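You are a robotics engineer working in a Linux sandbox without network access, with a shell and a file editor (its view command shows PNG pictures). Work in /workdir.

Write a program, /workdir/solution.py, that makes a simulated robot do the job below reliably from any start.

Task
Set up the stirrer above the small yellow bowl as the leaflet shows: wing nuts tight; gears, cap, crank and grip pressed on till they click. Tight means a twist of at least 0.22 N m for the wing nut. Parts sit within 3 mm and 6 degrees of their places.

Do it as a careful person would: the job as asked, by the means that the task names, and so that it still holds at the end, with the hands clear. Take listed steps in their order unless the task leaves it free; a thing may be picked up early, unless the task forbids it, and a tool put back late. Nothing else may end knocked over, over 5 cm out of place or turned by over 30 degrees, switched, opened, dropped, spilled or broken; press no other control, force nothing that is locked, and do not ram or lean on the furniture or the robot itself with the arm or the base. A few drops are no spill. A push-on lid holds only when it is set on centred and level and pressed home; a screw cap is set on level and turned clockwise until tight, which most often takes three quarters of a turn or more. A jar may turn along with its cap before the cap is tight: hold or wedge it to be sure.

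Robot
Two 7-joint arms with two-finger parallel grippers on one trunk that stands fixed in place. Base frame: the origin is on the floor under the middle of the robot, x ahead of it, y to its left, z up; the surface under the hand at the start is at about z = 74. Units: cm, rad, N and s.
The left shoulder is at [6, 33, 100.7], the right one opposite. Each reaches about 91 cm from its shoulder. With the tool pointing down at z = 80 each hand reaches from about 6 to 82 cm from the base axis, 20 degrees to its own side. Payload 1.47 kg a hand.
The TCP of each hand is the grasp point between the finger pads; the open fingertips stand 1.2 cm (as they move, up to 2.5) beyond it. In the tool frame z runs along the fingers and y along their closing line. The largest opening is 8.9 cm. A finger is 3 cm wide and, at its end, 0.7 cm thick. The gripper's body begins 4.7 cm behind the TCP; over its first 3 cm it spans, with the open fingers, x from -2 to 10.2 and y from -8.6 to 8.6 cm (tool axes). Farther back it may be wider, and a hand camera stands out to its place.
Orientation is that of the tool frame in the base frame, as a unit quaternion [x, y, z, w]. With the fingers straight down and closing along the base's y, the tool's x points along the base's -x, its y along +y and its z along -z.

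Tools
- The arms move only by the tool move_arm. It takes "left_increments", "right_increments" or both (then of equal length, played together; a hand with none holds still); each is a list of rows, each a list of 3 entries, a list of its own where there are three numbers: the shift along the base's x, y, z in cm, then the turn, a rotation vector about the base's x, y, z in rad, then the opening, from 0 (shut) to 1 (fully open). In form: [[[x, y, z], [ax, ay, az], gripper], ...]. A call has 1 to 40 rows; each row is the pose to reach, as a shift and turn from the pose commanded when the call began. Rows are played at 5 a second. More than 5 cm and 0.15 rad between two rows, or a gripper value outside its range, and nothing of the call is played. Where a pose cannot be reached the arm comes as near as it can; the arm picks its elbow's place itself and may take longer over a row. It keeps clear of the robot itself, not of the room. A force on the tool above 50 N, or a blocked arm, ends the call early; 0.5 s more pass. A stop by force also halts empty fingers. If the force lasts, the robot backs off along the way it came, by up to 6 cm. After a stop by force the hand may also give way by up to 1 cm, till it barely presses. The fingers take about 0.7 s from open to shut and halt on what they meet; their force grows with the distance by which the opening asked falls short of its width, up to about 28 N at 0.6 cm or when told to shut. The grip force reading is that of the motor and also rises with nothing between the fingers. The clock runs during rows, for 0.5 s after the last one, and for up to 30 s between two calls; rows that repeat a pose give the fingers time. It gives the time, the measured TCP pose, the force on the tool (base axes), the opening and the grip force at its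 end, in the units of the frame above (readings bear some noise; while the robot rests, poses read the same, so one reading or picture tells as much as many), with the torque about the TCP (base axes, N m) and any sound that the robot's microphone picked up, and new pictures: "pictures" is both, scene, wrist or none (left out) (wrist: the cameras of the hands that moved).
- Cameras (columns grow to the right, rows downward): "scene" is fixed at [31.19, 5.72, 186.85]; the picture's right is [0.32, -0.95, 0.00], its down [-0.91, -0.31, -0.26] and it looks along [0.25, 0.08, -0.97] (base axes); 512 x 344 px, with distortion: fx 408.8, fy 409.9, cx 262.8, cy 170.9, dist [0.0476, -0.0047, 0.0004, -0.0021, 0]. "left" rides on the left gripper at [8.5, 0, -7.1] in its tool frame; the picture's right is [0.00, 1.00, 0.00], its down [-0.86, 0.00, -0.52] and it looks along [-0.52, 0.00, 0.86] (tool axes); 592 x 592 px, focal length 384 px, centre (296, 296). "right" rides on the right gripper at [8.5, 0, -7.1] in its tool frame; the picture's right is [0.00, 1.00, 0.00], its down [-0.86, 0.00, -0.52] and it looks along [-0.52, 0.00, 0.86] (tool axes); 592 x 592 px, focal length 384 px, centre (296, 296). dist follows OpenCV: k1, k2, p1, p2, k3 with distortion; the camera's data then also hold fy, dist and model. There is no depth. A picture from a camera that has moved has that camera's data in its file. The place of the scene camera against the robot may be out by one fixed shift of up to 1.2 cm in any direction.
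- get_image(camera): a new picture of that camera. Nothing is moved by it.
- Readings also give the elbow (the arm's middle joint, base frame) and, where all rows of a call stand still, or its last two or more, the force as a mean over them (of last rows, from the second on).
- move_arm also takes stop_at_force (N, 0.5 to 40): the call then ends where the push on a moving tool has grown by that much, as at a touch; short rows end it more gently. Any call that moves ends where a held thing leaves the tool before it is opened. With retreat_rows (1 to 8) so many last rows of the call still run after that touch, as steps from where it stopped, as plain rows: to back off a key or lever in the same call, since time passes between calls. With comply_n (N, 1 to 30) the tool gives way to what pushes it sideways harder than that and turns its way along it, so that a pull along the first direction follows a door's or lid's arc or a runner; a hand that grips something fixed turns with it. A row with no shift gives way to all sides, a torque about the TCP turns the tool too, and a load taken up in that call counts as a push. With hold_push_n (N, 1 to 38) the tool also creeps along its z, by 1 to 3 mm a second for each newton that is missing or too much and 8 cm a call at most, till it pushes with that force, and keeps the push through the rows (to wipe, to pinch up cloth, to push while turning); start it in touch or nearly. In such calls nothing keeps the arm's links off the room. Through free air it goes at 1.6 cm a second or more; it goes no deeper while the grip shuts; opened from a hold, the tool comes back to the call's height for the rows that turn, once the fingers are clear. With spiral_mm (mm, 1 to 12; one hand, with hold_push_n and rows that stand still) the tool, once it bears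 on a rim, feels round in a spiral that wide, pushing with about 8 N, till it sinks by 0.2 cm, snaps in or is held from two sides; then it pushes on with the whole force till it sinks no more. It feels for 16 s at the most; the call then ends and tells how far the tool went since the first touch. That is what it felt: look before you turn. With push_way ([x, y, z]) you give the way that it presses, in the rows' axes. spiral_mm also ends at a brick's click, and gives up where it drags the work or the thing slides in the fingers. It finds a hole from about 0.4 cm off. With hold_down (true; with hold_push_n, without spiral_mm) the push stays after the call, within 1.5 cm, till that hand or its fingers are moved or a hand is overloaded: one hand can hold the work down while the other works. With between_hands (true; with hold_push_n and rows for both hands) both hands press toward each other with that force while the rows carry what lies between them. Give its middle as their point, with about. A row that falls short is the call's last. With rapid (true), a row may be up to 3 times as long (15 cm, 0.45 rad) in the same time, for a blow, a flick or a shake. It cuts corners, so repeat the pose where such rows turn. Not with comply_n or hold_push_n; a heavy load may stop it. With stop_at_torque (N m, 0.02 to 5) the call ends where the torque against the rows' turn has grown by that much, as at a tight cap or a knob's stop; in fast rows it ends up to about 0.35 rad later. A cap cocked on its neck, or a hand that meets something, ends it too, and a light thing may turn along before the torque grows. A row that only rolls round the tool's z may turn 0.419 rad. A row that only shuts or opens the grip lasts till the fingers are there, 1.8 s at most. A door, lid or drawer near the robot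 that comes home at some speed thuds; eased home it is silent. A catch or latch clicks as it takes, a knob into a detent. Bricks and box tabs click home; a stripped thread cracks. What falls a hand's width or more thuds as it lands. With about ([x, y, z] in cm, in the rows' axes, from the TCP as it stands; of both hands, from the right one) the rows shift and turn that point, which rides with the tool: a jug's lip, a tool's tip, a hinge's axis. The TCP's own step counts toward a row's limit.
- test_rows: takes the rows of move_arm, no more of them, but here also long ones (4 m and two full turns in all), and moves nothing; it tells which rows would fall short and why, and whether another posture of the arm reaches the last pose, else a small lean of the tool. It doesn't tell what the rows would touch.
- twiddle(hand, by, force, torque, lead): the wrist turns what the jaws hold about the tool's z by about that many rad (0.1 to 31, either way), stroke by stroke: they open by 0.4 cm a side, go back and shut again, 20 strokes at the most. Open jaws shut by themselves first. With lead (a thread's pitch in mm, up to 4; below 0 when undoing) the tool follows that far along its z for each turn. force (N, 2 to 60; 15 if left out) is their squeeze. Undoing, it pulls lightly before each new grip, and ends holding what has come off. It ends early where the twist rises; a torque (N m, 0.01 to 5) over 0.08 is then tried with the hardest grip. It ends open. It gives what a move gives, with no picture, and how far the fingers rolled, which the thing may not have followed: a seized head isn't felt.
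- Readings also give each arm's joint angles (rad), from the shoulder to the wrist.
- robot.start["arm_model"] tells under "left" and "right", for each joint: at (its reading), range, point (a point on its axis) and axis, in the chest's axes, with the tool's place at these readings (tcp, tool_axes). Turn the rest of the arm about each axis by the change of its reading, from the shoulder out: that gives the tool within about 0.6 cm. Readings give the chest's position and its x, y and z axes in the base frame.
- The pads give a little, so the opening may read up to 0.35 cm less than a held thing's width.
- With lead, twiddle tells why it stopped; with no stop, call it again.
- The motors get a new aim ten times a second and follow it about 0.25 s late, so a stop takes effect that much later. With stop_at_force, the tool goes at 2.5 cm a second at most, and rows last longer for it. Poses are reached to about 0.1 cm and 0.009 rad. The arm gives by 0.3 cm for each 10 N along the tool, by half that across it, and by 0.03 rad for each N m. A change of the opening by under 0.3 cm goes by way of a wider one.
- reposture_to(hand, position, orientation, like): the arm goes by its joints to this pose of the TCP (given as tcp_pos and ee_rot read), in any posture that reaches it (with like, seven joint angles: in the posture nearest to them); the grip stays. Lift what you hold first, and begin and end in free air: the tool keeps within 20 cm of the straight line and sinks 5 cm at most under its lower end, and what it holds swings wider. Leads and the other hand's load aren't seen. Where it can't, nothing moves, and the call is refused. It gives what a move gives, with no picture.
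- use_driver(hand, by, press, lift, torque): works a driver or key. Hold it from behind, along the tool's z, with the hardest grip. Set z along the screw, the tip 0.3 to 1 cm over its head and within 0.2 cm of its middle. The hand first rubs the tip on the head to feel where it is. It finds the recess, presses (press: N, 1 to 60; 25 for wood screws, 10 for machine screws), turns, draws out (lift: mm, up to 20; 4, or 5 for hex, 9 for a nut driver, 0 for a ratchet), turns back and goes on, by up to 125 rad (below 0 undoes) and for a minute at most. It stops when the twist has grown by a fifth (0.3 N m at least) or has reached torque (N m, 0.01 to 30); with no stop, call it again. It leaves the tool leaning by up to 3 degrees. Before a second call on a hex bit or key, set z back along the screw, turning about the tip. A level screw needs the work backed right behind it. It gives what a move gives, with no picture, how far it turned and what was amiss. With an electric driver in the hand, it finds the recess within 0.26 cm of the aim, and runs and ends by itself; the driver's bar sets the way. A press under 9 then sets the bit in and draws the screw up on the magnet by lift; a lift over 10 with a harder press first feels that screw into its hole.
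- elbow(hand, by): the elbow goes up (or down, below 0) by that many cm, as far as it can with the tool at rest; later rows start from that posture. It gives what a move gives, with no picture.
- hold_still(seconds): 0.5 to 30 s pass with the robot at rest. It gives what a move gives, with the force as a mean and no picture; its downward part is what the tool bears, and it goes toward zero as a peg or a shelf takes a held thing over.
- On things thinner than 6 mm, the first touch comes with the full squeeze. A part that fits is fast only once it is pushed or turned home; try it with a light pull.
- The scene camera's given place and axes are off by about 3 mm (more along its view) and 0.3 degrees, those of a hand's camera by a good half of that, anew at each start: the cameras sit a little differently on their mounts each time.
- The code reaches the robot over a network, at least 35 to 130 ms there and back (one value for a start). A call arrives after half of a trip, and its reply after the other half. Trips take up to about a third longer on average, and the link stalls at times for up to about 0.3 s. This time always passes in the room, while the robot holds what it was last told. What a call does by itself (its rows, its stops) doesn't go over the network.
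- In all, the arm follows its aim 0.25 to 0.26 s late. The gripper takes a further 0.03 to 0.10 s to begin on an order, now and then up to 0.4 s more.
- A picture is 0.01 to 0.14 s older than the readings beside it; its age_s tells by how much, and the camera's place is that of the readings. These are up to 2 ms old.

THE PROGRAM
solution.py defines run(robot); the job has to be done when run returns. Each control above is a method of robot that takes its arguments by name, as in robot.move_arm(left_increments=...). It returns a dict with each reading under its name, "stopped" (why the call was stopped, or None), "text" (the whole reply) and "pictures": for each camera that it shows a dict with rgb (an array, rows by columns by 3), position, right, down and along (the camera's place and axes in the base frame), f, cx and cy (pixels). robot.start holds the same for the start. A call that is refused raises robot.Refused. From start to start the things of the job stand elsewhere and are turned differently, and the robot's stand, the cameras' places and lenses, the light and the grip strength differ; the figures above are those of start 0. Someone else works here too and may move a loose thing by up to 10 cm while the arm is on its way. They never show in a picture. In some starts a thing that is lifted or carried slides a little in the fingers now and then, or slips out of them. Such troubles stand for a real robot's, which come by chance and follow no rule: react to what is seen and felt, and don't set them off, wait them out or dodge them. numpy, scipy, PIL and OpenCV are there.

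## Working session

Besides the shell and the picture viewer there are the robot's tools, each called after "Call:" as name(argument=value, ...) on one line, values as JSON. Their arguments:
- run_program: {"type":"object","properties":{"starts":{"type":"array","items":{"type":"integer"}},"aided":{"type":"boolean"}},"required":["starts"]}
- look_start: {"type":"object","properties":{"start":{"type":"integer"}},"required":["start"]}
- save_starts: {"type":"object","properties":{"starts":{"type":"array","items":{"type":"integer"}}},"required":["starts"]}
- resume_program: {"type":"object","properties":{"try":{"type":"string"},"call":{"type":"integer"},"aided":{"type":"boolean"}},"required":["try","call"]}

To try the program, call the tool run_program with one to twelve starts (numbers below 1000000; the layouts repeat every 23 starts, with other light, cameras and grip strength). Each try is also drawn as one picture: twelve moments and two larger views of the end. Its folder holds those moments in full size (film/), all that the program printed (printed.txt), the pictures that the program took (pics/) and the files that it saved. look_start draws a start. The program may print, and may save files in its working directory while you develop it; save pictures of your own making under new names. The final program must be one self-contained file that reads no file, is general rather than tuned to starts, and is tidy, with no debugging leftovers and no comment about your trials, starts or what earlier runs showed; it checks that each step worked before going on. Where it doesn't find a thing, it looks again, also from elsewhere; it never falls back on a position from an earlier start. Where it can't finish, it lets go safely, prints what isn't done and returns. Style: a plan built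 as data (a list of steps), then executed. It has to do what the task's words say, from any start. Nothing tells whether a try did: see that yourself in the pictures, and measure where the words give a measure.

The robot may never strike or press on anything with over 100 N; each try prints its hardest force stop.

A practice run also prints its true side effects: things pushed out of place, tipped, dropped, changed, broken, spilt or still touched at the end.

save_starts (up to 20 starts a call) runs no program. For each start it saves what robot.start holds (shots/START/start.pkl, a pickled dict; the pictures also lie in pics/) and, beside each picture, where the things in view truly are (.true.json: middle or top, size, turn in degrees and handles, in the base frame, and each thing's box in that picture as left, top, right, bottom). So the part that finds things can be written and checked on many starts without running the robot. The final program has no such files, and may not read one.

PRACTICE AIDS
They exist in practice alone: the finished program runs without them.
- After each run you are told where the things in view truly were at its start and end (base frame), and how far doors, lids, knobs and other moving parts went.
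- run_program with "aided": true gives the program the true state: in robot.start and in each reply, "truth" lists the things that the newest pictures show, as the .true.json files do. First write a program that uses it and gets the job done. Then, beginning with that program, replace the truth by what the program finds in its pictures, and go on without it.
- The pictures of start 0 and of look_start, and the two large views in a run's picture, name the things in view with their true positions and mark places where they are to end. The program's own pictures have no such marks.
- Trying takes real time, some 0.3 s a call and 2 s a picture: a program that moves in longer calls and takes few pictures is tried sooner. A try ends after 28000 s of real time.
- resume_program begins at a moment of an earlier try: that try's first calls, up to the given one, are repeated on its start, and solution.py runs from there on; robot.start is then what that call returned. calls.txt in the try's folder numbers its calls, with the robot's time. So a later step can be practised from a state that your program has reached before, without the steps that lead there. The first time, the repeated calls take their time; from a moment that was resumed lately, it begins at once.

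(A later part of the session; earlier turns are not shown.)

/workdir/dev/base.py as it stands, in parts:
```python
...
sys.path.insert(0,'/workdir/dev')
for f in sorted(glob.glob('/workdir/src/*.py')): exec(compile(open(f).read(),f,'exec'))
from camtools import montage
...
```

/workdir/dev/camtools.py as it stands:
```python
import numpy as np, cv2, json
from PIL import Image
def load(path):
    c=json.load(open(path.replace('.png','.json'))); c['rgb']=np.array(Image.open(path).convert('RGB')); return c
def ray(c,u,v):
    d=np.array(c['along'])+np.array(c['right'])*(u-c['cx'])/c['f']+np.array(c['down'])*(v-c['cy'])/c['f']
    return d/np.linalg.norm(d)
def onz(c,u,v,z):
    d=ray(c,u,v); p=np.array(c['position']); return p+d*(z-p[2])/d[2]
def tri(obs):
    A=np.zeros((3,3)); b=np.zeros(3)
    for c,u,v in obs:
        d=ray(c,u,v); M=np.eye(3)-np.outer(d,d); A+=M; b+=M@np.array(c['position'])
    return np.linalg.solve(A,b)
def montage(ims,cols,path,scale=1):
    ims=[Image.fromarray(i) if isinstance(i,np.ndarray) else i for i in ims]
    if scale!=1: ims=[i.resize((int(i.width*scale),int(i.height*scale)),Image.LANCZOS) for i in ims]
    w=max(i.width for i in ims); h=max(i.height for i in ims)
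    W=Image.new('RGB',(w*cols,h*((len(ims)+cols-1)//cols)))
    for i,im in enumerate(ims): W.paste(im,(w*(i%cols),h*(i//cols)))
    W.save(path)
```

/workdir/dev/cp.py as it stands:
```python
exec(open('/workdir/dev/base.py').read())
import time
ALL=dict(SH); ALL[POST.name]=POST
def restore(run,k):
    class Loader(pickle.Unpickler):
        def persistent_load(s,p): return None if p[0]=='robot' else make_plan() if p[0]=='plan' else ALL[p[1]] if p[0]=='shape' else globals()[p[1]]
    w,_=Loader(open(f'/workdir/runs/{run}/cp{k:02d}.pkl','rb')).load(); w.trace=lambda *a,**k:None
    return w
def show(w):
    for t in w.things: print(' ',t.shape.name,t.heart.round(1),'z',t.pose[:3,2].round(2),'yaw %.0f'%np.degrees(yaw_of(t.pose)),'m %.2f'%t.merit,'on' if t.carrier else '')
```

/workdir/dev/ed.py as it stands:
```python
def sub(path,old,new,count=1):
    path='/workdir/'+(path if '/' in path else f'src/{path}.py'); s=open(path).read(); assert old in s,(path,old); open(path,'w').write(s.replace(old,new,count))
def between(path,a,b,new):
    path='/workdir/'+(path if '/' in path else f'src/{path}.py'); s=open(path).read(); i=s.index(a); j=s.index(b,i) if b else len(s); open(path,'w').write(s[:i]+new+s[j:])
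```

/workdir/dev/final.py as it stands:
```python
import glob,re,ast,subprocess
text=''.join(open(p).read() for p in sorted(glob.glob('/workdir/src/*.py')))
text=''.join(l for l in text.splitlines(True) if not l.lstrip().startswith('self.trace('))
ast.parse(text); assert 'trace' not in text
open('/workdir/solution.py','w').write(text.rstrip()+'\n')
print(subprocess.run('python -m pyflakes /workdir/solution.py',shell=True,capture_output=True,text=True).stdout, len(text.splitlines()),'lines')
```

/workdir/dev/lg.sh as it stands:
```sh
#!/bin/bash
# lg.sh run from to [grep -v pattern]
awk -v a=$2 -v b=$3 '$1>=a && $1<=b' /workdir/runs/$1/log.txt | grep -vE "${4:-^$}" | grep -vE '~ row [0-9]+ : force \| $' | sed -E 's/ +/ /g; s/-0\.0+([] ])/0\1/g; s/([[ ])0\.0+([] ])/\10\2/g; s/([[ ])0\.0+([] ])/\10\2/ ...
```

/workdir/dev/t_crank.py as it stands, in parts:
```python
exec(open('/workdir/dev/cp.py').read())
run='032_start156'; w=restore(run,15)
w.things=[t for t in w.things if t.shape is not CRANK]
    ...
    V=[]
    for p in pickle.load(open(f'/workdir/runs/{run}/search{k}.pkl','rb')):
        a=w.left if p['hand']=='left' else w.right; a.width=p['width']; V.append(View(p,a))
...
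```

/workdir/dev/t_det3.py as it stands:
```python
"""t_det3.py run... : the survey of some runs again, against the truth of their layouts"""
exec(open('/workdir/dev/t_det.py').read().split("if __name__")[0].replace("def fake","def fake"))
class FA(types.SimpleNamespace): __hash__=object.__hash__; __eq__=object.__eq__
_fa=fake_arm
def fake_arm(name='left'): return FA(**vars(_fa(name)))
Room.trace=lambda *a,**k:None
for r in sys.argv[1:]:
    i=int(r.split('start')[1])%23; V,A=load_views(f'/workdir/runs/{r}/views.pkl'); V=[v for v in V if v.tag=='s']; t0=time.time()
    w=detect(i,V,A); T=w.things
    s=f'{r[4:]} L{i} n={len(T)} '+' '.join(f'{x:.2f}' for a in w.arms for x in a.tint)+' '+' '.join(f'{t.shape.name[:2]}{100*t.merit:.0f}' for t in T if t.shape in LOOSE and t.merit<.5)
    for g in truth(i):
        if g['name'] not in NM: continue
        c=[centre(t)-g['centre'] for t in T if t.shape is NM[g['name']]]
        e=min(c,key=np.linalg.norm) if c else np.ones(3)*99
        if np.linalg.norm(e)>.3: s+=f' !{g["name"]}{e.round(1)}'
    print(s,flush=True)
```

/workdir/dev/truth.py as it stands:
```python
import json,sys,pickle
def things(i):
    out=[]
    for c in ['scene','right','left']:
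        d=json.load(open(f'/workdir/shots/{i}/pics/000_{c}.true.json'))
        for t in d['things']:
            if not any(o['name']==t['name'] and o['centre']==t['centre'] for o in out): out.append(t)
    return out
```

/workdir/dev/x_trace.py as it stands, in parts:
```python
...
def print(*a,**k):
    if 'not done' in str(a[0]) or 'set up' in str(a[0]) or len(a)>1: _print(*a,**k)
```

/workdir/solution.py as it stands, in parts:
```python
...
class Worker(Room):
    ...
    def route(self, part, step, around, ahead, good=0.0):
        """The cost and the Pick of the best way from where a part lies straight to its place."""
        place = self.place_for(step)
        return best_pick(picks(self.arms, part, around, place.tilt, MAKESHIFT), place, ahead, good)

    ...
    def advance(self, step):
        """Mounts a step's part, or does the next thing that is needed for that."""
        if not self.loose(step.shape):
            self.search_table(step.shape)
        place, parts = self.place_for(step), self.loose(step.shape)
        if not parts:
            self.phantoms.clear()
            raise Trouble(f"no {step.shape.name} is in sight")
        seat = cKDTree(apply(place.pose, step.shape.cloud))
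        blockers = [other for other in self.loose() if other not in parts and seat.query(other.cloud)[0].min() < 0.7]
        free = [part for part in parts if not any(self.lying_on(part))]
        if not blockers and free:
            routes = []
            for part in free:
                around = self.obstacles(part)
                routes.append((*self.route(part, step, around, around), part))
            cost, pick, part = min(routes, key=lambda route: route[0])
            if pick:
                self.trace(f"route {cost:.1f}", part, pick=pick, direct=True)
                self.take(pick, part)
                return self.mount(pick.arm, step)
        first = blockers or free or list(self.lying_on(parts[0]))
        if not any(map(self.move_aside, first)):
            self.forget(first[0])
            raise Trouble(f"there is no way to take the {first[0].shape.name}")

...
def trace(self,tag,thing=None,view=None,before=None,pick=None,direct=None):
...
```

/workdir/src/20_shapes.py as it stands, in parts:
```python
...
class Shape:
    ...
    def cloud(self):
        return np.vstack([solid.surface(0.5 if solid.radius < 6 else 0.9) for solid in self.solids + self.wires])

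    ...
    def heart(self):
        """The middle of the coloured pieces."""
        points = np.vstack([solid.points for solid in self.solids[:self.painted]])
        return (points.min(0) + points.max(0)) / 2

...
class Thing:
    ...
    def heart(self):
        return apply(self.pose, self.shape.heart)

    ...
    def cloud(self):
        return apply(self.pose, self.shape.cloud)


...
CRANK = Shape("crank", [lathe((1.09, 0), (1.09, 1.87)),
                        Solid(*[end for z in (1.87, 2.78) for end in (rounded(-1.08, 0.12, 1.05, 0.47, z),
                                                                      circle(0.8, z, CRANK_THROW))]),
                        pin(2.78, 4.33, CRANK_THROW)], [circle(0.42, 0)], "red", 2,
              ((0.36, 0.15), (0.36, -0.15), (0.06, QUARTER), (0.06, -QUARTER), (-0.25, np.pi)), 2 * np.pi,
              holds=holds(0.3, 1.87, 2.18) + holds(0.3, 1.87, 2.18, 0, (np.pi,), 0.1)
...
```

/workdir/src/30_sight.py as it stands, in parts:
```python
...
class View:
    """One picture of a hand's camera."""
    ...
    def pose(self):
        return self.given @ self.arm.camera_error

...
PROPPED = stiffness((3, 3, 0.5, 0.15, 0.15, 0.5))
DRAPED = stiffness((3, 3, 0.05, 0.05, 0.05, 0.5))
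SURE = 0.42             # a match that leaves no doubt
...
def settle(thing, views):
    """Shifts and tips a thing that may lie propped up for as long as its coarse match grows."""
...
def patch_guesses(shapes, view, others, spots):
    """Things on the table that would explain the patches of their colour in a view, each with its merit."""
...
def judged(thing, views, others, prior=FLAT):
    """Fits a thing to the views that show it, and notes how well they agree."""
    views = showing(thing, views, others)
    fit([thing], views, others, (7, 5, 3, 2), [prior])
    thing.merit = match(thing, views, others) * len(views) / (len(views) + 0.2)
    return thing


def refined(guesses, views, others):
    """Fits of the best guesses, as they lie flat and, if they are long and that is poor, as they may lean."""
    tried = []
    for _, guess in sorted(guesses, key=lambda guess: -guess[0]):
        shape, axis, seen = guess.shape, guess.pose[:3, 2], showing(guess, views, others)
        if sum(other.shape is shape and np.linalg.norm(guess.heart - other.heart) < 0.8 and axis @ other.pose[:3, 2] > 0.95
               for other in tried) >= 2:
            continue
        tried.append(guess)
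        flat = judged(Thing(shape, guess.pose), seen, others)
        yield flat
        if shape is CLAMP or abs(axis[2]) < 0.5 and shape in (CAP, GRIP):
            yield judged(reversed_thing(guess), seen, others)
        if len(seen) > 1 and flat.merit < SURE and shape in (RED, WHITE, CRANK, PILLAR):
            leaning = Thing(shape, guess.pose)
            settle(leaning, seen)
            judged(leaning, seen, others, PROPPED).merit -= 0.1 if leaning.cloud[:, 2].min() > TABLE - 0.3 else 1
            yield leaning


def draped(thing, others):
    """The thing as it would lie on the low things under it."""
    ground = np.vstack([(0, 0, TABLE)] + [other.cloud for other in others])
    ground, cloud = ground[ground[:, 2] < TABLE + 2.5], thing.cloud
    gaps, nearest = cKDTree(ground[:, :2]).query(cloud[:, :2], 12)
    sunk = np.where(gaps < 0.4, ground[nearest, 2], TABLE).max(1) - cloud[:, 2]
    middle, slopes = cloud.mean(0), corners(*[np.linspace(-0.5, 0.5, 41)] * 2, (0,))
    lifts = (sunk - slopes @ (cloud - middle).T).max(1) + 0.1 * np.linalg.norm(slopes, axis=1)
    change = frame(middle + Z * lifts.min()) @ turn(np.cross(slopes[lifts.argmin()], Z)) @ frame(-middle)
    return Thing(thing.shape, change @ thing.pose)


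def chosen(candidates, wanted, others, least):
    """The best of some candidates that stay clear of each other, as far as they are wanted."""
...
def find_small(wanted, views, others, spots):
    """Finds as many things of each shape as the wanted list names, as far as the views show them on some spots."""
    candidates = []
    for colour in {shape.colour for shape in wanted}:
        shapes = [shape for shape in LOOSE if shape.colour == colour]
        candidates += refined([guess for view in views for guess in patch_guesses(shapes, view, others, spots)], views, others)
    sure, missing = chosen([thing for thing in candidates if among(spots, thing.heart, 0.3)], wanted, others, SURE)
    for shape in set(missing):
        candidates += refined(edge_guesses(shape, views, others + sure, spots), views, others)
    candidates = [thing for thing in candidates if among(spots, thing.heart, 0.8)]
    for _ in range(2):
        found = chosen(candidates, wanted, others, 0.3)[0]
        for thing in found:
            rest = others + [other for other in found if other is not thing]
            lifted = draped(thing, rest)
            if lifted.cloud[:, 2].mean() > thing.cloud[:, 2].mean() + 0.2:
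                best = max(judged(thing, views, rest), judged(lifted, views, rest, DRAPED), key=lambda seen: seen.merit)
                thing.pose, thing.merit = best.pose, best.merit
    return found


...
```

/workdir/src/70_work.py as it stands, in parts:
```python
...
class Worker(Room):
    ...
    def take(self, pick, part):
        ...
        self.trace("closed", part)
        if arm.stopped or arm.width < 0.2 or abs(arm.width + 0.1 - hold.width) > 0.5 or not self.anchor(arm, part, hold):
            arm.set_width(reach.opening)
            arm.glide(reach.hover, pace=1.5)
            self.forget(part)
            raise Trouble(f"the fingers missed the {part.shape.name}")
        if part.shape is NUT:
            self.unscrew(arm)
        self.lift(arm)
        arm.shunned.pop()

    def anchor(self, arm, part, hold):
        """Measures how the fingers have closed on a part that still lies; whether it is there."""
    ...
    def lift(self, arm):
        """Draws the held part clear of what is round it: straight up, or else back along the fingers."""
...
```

```bash
cd /workdir; export OMP_NUM_THREADS=1 OPENBLAS_NUM_THREADS=1; cat > /tmp/a.py <<'E'
exec(open('/workdir/dev/cp.py').read())
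run='032_start156'; w=restore(run,15)
w.things=[t for t in w.things if t.shape is not CRANK]
for k in (1,2,3):
    V=[]
    for p in pickle.load(open(f'/workdir/runs/{run}/search{k}.pkl','rb')):
        a=w.left if p['hand']=='left' else w.right; a.width=p['width']; V.append(View(p,a))
    spots=w.spots(); print(k)
    for v in V:
      for m,g in patch_guesses([CRANK],v,w.things,spots):
        if g.pose[2,2]<0.5: continue
        d=draped(g,w.things); s='%.2f %s z %s | draped %s z %s'%(m,g.heart.round(1),g.pose[:3,2].round(2),d.heart.round(1),d.pose[:3,2].round(2))
        j=judged(Thing(CRANK,d.pose),V,w.things,DRAPED); s+=' %.2f'%j.merit
        l=Thing(CRANK,g.pose); settle(l,V); s+=' | settled %s'%l.heart.round(1); j=judged(l,V,w.things,PROPPED); s+=' %.2f %s z %s low %.2f'%(j.merit,j.heart.round(1),j.pose[:3,2].round(2),j.cloud[:,2].min())
        print(s)
E
python /tmp/a.py; grep -A3 '"hand crank"\|crank' shots/18/pics/*scene*.true.json | head -20; cat dev/t_det.py | head -40
```

```text
1
0.96 [ 67.2 -11.9  74.9] z [-0.38 -0.04  0.93] | draped [ 67.2 -11.8  75.5] z [-0.4  -0.16  0.9 ] 0.70 | settled [ 67.2 -11.9  74.9] 0.00 [ 67.2 -11.9  74.9] z [-0.38 -0.04  0.93] low 74.00
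0.83 [ 67.1 -11.8  74.9] z [-0.23 -0.3   0.93] | draped [ 67.2 -11.8  75.5] z [-0.32 -0.28  0.91] 0.59 | settled [ 67.1 -11.6  75.3] 0.56 [ 67.1 -11.6  75.1] z [-0.14 -0.17  0.98] low 73.99
0.95 [ 67.4 -11.8  74.9] z [-0.38 -0.04  0.93] | draped [ 67.4 -11.8  75.6] z [-0.4  -0.07  0.91] 0.73 | settled [ 67.4 -11.8  75.4] 0.73 [ 67.3 -11.8  75.6] z [-0.4  -0.03  0.92] low 74.71
0.86 [ 67.2 -11.6  74.9] z [-0.23 -0.3   0.93] | draped [ 67.3 -11.7  75.5] z [-0.32 -0.28  0.91] 0.57 | settled [ 67.3 -11.5  75.3] 0.53 [ 67.3 -11.5  75.5] z [-0.08 -0.2   0.98] low 74.29
2
0.95 [ 67.2 -11.9  74.9] z [-0.38 -0.04  0.93] | draped [ 67.2 -11.9  75.5] z [-0.42 -0.11  0.9 ] 0.70 | settled [ 67.2 -11.9  74.9] 0.00 [ 67.2 -11.9  74.9] z [-0.38 -0.04  0.93] low 74.00
0.83 [ 67.1 -11.8  74.9] z [-0.23 -0.3   0.93] | draped [ 67.2 -11.8  75.5] z [-0.32 -0.28  0.91] 0.59 | settled [ 67.2 -11.6  75.1] 0.56 [ 67.2 -11.5  75.2] z [-0.06 -0.18  0.98] low 73.97
0.94 [ 67.4 -11.8  74.9] z [-0.38 -0.04  0.93] | draped [ 67.4 -11.8  75.6] z [-0.4  -0.07  0.91] 0.73 | settled [ 67.4 -11.8  75.7] 0.73 [ 67.3 -11.8  75.6] z [-0.4  -0.04  0.91] low 74.73
0.86 [ 67.3 -11.6  74.9] z [-0.23 -0.3   0.93] | draped [ 67.3 -11.6  75.5] z [-0.32 -0.28  0.91] 0.57 | settled [ 67.3 -11.5  75.6] 0.55 [ 67.3 -11.4  75.7] z [-0.09 -0.22  0.97] low 74.51
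3
0.95 [ 67.2 -12.   74.9] z [-0.38 -0.04  0.93] | draped [ 67.3 -11.9  75.5] z [-0.4  -0.16  0.9 ] 0.69 | settled [ 67.2 -12.   75.2] 0.72 [ 67.4 -11.9  75.5] z [-0.4  -0.03  0.91] low 74.61
0.83 [ 67.1 -11.8  74.9] z [-0.23 -0.3   0.93] | draped [ 67.2 -11.8  75.5] z [-0.32 -0.28  0.91] 0.58 | settled [ 67.2 -11.7  75.3] 0.56 [ 67.2 -11.6  75.2] z [-0.1  -0.19  0.98] low 74.06
0.95 [ 67.4 -11.9  74.9] z [-0.38 -0.04  0.93] | draped [ 67.5 -11.8  75.6] z [-0.4  -0.07  0.91] 0.73 | settled [ 67.4 -11.9  75.6] 0.73 [ 67.4 -11.8  75.6] z [-0.39 -0.03  0.92] low 74.70
0.85 [ 67.3 -11.7  74.9] z [-0.23 -0.3   0.93] | draped [ 67.4 -11.7  75.5] z [-0.32 -0.28  0.91] 0.54 | settled [ 67.4 -11.6  75.3] 0.55 [ 67.3 -11.5  75.5] z [-0.07 -0.2   0.98] low 74.28
exec(open('/workdir/dev/base.py').read())
from truth import things as truth
import time
NM={'stirrer base':BASE,'small folding bowl':BOWL,'stirrer bridge':BRIDGE,'long pillar':PILLAR,'short spacer':SPACER,'rim clamp':CLAMP,'wing nut':NUT,'beater gear':GEAR,'spindle cap':CAP,'red beater':RED,'white beater':WHITE,'stirrer crank':CRANK,'crank grip':GRIP}
def centre(t): P=t.shape.points; return apply(t.pose,(P.min(0)+P.max(0))/2)
def detect(i,V,A):
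    robot=types.SimpleNamespace(start=pickle.load(open(f'/workdir/shots/{i}/start.pkl','rb')))
    w=Worker(robot,make_plan()); it=iter(V); w.look=lambda *a,**k:next(it,None)
    for a in w.arms: a.glide=lambda *a,**k:None
    w.arms=[A['left'],A['right']]
    for a in w.arms: a.glide=lambda *a,**k:None; a.pose=np.eye(4)
    w.survey(); return w
if __name__=='__main__':
  for i in map(int,sys.argv[1:]):
    V,A=survey(i); V=[v for v in V if v.tag=='s']; t0=time.time()
    T=detect(i,V,A).things; b=T[0].pose[:2,3]
    s=f'{i} {time.time()-t0:.0f}s n={len(T)} '+' '.join(f'{t.shape.name[:2]}{100*t.merit:.0f}'+(f'L{np.degrees(np.arccos(min(t.pose[2,2],1))):.0f}' if t.pose[2,2]<.8 else '') for t in T if t.shape in LOOSE and (t.merit<.55 or t.pose[2,2]<.8 and not(t.shape in(RED,WHITE) and abs(t.pose[2,2]-.08)<.01)))
    E=[]
    for g in truth(i):
        if g['name'] not in NM: continue
        c=[centre(t)-g['centre'] for t in T if t.shape is NM[g['name']]]
        e=min(c,key=np.linalg.norm) if c else np.ones(3)*99
        if np.linalg.norm(e)>.27: s+=f' !{g["name"]}{e.round(2)}'
    print(s,flush=True)
    pickle.dump([(t.shape.name,t.pose) for t in T],open(f'/workdir/pics/det{i}.pkl','wb'))
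```

```bash
cd /workdir; export OMP_NUM_THREADS=1 OPENBLAS_NUM_THREADS=1; R=$(ls -d runs/02[5-9]_* runs/03?_* | xargs -n1 basename | while read r; do [ -f runs/$r/views.pkl ] && echo $r; done); echo $R | wc -w; echo $R > /tmp/runs.txt; rm -rf /tmp/src_before; cp -r src /tmp/src_before
cat > /tmp/e.py <<'E'
from ed import *
sub('30_sight','''        flat = judged(Thing(shape, guess.pose), seen, others)
        yield flat
''','''        flat, lifted = judged(Thing(shape, guess.pose), seen, others), draped(guess, others)
        yield flat
        if lifted:
            yield judged(lifted, views, others, DRAPED)
''')
sub('30_sight','''    """The thing as it would lie on the low things under it."""''','''    """The thing as it would lie on the low things under it, or None if they would not lift it."""''')
sub('30_sight','''    return Thing(thing.shape, change @ thing.pose)


def chosen''','''    return Thing(thing.shape, change @ thing.pose) if lifts.min() > 0.2 else None


def chosen''')
sub('30_sight','''            if lifted.cloud[:, 2].mean() > thing.cloud[:, 2].mean() + 0.2:
''','''            if lifted:
''')
sub('30_sight','''    """Fits of the best guesses, as they lie flat and, if they are long and that is poor, as they may lean."""''','''    """Fits of the best guesses: as they lie flat or on a low thing and, if they are long and that is poor, lean."""''')
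sub('70_work','''        self.lift(arm)
        arm.shunned.pop()
''','''        self.lift(arm)
        arm.shunned.pop()
        part.doubts = 0
''')
E
PYTHONPATH=dev python /tmp/e.py; python dev/t_crank.py 1 2 3 | grep -- '->'; set -- $R; n=$(( $# / 2 )); ( time python dev/t_det3.py ${@:1:$n} > /tmp/o1.txt ) 2>&1 | grep real & python dev/t_det3.py ${@:$((n+1))} > /tmp/o2.txt; wait; cat /tmp/o1.txt /tmp/o2.txt | cut -c1-150
```

```text
32
  -> [(np.float64(0.73), [67.3, -11.8, 75.6], [-0.4, -0.04, 0.91])] 0.6s
  -> [(np.float64(0.73), [67.3, -11.8, 75.6], [-0.4, -0.04, 0.92])] 0.6s
  -> [(np.float64(0.73), [67.4, -11.8, 75.6], [-0.4, -0.03, 0.92])] 0.6s
Still running in the background as job /tmp/bash_jobs.1000/a81894294ff2 (pid 14095).
```

```bash
cat /tmp/bash_jobs.1000/a81894294ff2/stdout | tail -36; cat /tmp/bash_jobs.1000/a81894294ff2/stderr | tail
```

```text
  -> [(np.float64(0.73), [67.3, -11.8, 75.6], [-0.4, -0.04, 0.91])] 0.6s
  -> [(np.float64(0.73), [67.3, -11.8, 75.6], [-0.4, -0.04, 0.92])] 0.6s
  -> [(np.float64(0.73), [67.4, -11.8, 75.6], [-0.4, -0.03, 0.92])] 0.6s
real	10m35.148s
start100 L8 n=21 0.21 -0.36 0.18 -0.32 
start102 L10 n=21 0.20 -0.29 0.16 -0.24 wi48 wi43
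start105 L13 n=21 0.25 -0.33 0.20 -0.29 
start114 L22 n=21 0.22 -0.31 0.19 -0.28 
start92 L0 n=21 0.27 -0.35 0.21 -0.31 gr45
start94 L2 n=21 0.08 -0.25 0.16 -0.27 
start96 L4 n=21 0.19 -0.33 0.23 -0.32 wi47
start99 L7 n=21 0.28 -0.37 0.33 -0.37 
start115 L0 n=21 0.23 -0.35 0.15 -0.28 gr48
start119 L4 n=21 0.18 -0.29 0.11 -0.21 wi49 wi41
start122 L7 n=21 0.23 -0.33 0.16 -0.29 
start123 L8 n=21 0.24 -0.38 0.23 -0.36 wi39
start125 L10 n=21 0.21 -0.29 0.17 -0.26 wi47
start128 L13 n=21 0.19 -0.33 0.21 -0.33 wi40
start137 L22 n=21 0.15 -0.28 0.14 -0.23 
start94 L2 n=21 0.08 -0.25 0.16 -0.27 re49 !red beater[-0.1 -0.7 -0.9]
start139 L1 n=21 0.18 -0.25 0.14 -0.23 wi49 re48 wh47 wi44 !red beater[-0.2  0.3  0. ]
start141 L3 n=21 0.26 -0.33 0.30 -0.36 ca50 wi49 wi47
start143 L5 n=21 0.25 -0.35 0.21 -0.32 wi49
start144 L6 n=21 0.30 -0.40 0.23 -0.33 wi48 wi39
start147 L9 n=21 0.21 -0.33 0.18 -0.30 wi48 wi48
start149 L11 n=21 0.24 -0.35 0.19 -0.29 
start150 L12 n=21 0.20 -0.31 0.20 -0.31 wi46 wi44 !red beater[-0.3 -0.1  0.1]
start152 L14 n=21 0.27 -0.35 0.20 -0.28 
start153 L15 n=21 0.24 -0.31 0.24 -0.29 wi47 wi46
start154 L16 n=21 0.15 -0.30 0.22 -0.32 wi45
start155 L17 n=21 0.18 -0.28 0.17 -0.27 wi35
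start156 L18 n=21 0.26 -0.30 0.21 -0.25 wi49 wi47
start156 L18 n=21 0.26 -0.30 0.21 -0.25 wi50
start157 L19 n=21 0.26 -0.33 0.21 -0.29 
start158 L20 n=21 0.21 -0.35 0.20 -0.32 wi48 !white beater[-0.2 -0.  -0.2]
start159 L21 n=21 0.15 -0.26 0.15 -0.25  !red beater[ 0.1 -0.2  0.3]
```

```bash
cd /workdir; export OMP_NUM_THREADS=1 OPENBLAS_NUM_THREADS=1; r=$(tr ' ' '\n' < /tmp/runs.txt | grep start94 | tail -1); echo $r; sed 's#/workdir/src/#/tmp/src_before/#' dev/base.py > /tmp/base_b.py; sed 's#/workdir/dev/base.py#/tmp/base_b.py#' dev/t_det.py > /tmp/t_det_b.py; sed 's#/workdir/dev/t_det.py#/tmp/t_det_b.py#' dev/t_det3.py > /tmp/t_det3_b.py; ( time python /tmp/t_det3_b.py $r ) 2>&1 | grep -E 'start|real' & ( time python dev/t_det3.py $r ) 2>&1 | grep -E 'start|real' | sed 's/^/new /'; wait; grep -E 'red beater' runs/$r/log.txt | head -12 | cut -c1-150
```

```text
028_start94
start94 L2 n=21 0.08 -0.25 0.16 -0.27 re49 !red beater[-0.1 -0.7 -0.9]
real	0m27.706s
new start94 L2 n=21 0.08 -0.25 0.16 -0.27 re49 !red beater[-0.1 -0.7 -0.9]
new real	0m30.609s
    7       T red beater [58.2, 39.0, 83.1] 167.0 3
  804 == cp11 call 403 red beater
  804    route 0.2 red beater left direct=True hold 0 cost 0.09 steep 0.00 open 2.8 at [58.1 38.3 85.1]
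  807    hover red beater d[0.17 0.25 0.00][0.0 -0.0 11.5] edge 0.38 col 0.86 #56
  813    closed red beater w 2.71 F[0.6 -0.3 -0.2] T[0.01 -0.01 -0.01] j7 1.60
  818       T red beater [58.1, 39.0, 83.0] 167.0 3
  821 !! the fingers missed the red beater
  821    route 0.2 red beater left direct=True hold 0 cost 0.09 steep 0.00 open 2.8 at [58.2 38.7 85.1]
  824    hover red beater d[0.12 -0.14 0.00][0.0 -0.0 0.0] edge 0.35 col 0.88 #57
  828    closed red beater w 2.78 F[1.0 0.2 -0.4] T[0.00 0.01 -0.02] j7 1.77
  839 !! the fingers missed the red beater
  839    route 0.2 red beater left direct=True hold 0 cost 0.09 steep 0.00 open 2.8 at [58.3 38.7 85.1]
```

```bash
cd /workdir; dev/lg.sh 028_start94 838 1100 'sunk|stirrer|carrier| T [^r]|lean' | cut -c1-110 | head -30; grep -E 'beater' runs/02[5-9]_start94/log.txt runs/0*_start{2,25,48,71}/log.txt 2>/dev/null | grep -E 'route|missed' | cut -c1-150 | head -24
```

```text
839 search 20 
839 !! the fingers missed the red beater
839 route .2 red beater left True hold 0 cost .09 steep 0 open 2.8 at [58.3 38.7 85.1]
842 hover red beater d[.01 .38 0][0 0 0] edge .39 col .90 #58
847 closed red beater w 0 F[.1 -.2 -.1]
856 search 20 
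856 !! the fingers missed the red beater
856 route 2.4 red beater left True hold 0 cost 1.59 steep .82 open 2.2 at [48.7 44.6 76.0]
861 hover red beater d[-.03 -.16 0][.1 .1 -1.0] edge .75 col .87 #59
868 closed red beater w .77 F[.2 .2 -.1]
868 anchor red beater d[-.02 0 0][0 0 0] edge .38 col .69 #60
880 T red beater [47.4, 15.0, 100.8] 98.0 1
880 held red beater d[.01 0 .01][0 0 0] edge .34 col .70 #61
883 above red beater d[0 -.09 -.08][-.3 0 .3] w .77 F[.8 .4 .1]
895 T red beater [47.5, 15.0, 84.9] 98.0 0
895 mounted red beater d[.02 .02 .03][-.4 1.1 0] edge .60 col .85 #62
895 == cp12 call 459 left gear
895 route .2 gear left True hold 0 cost .08 steep 0 open 4.2 at [30.3 -.8 74.0]
899 hover gear d[0 -.04 0][0 0 0] edge .48 col .86 #63
904 closed gear w 2.20 F[.2 0 .2]
904 anchor gear d[0 .01 0][0 0 0] edge .46 col .46 #64
909 held gear d[.02 -.02 .01][0 0 0] edge .52 col .40 #65
914 above gear d[-.06 .01 -.03][0 .2 .2] w 2.20 F[-.7 -.7 .1]
919 ~ row 4 : force | heard: snap
923 T rim clamp [49.2, 29.2, 84.0] -97.0 0
923 mounted gear d[-.03 .01 .03][.1 .2 0] edge .42 col .66 #66
923 == cp13 call 477 right gear
923 route .1 gear right True hold 0 cost .04 steep 0 open 4.2 at [35.1 -32.5 74.0]
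929 hover gear d[.02 -.01 0][0 0 0] edge .38 col .88 #67
936 closed gear w 2.18 F[.1 .1 .2]
runs/028_start94/log.txt:  733    route white beater left direct=False hold 2 cost 0.86 steep 0.41 open 6.0 at [51.7 39.8 76.0]
runs/028_start94/log.txt:  771    route 1.4 white beater left direct=True hold 0 cost 0.58 steep 0.69 open 2.8 at [35.0 60.0 76.0]
runs/028_start94/log.txt:  804    route 0.2 red beater left direct=True hold 0 cost 0.09 steep 0.00 open 2.8 at [58.1 38.3 85.1]
runs/028_start94/log.txt:  821 !! the fingers missed the red beater
runs/028_start94/log.txt:  821    route 0.2 red beater left direct=True hold 0 cost 0.09 steep 0.00 open 2.8 at [58.2 38.7 85.1]
runs/028_start94/log.txt:  839 !! the fingers missed the red beater
runs/028_start94/log.txt:  839    route 0.2 red beater left direct=True hold 0 cost 0.09 steep 0.00 open 2.8 at [58.3 38.7 85.1]
runs/028_start94/log.txt:  856 !! the fingers missed the red beater
runs/028_start94/log.txt:  856    route 2.4 red beater left direct=True hold 0 cost 1.59 steep 0.82 open 2.2 at [48.7 44.6 76.0]
runs/022_start48/log.txt:  649    route white beater left direct=False hold 2 cost 0.92 steep 0.41 open 6.0 at [51.5 39.8 76.0]
runs/022_start48/log.txt:  689    route 1.4 white beater left direct=True hold 0 cost 0.58 steep 0.69 open 2.8 at [35.0 60.0 76.0]
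runs/022_start48/log.txt:  722    route 0.2 red beater left direct=True hold 0 cost 0.09 steep 0.04 open 2.8 at [58.2 38.9 86.0]
```

```bash
cd /workdir; export OMP_NUM_THREADS=1 OPENBLAS_NUM_THREADS=1; cat > /tmp/e.py <<'E'
from ed import *
sub('30_sight','if len(seen) > 1 and flat.merit < SURE and shape','if len(seen) > 1 and flat.merit < SURE + 0.15 and shape')
E
PYTHONPATH=dev python /tmp/e.py; ( time python dev/t_det3.py 028_start94 029_start139 029_start150 031_start156 ) 2>&1 | grep -E 'start|real' & python dev/t_det3.py 025_start94 032_start158 032_start159 029_start144 2>&1 | tail -4; wait; tr '\n' ' ' < /tmp/runs.txt
```

```text
start94 L2 n=21 0.08 -0.25 0.16 -0.27  !red beater[ 0.4 -0.2 -0. ]
start139 L1 n=21 0.18 -0.25 0.14 -0.23 wi49 re48 wh47 wi44 !red beater[-0.2  0.3  0. ]
start150 L12 n=21 0.20 -0.31 0.20 -0.31 wi46 wi44 !red beater[-0.3 -0.1  0.1]
start156 L18 n=21 0.26 -0.30 0.21 -0.25 wi49 wi47
real	1m50.544s
start94 L2 n=21 0.08 -0.25 0.16 -0.27 
start158 L20 n=21 0.21 -0.35 0.20 -0.32 wi48 !white beater[-0.2 -0.  -0.2]
start159 L21 n=21 0.15 -0.26 0.15 -0.25  !red beater[ 0.1 -0.2  0.3]
start144 L6 n=21 0.30 -0.40 0.23 -0.33 wi48 wi39
025_start100 025_start102 025_start105 025_start114 025_start92 025_start94 025_start96 025_start99 028_start115 028_start119 028_start122 028_start123 028_start125 028_start128 028_start137 028_start94 029_start139 029_start141 029_start143 029_start144 029_start147 029_start149 029_start150 029_start152 031_start153 031_start154 031_start155 031_start156 032_start156 032_start157 032_start158 032_start159 
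```

```bash
cd /workdir; cat > dev/unused.py <<'E'
import ast,collections,re
src=open('/workdir/solution.py').read(); t=ast.parse(src)
words=collections.Counter(re.findall(r'[A-Za-z_]\w*',src))
for n in ast.walk(t):
    if isinstance(n,(ast.FunctionDef,ast.ClassDef)) and words[n.name]<2 and n.name not in('run',) and not n.name.startswith('__'): print('def',n.name)
    if isinstance(n,ast.FunctionDef):
        loads={x.id for x in ast.walk(n) if isinstance(x,ast.Name) and isinstance(x.ctx,ast.Load)}
        for x in ast.walk(n):
            if isinstance(x,ast.Name) and isinstance(x.ctx,ast.Store) and x.id not in loads and x.id!='_': print('local',n.name,x.id)
        for a in n.args.args:
            if a.arg not in loads and a.arg!='self': print('arg',n.name,a.arg)
    if isinstance(n,ast.Attribute) and isinstance(n.ctx,ast.Store) and words[n.attr]<2: print('attr',n.attr)
for n in t.body:
    if isinstance(n,ast.Assign):
        for x in ast.walk(n):
            if isinstance(x,ast.Name) and isinstance(x.ctx,ast.Store) and words[x.id]<2: print('global',x.id)
print('longest',max(map(len,src.splitlines())), sum(len(l)>125 for l in src.splitlines()))
E
python dev/final.py; python dev/unused.py; python -c "import solution"
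```

```text
 2409 lines
local edge_guesses row
local edge_guesses row
local advance cost
longest 131 8
```

```bash
cd /workdir; cat > /tmp/e.py <<'E'
from ed import *
sub('70_work','cost, pick, part = min(routes, key=lambda route: route[0])','_, pick, part = min(routes, key=lambda route: route[0])')
sub('70_work','self.trace(f"route {cost:.1f}", part','self.trace(f"route {_:.1f}", part')
E
PYTHONPATH=dev python /tmp/e.py; python dev/final.py; python dev/unused.py; awk 'length>125{print FILENAME": "FNR": "length}' solution.py; rm -rf __pycache__
```

```text
 2409 lines
local edge_guesses row
local edge_guesses row
longest 131 8
solution.py: 288: 131
solution.py: 298: 127
solution.py: 864: 127
solution.py: 1248: 131
solution.py: 1270: 131
solution.py: 1357: 129
solution.py: 1574: 127
solution.py: 2187: 128
```

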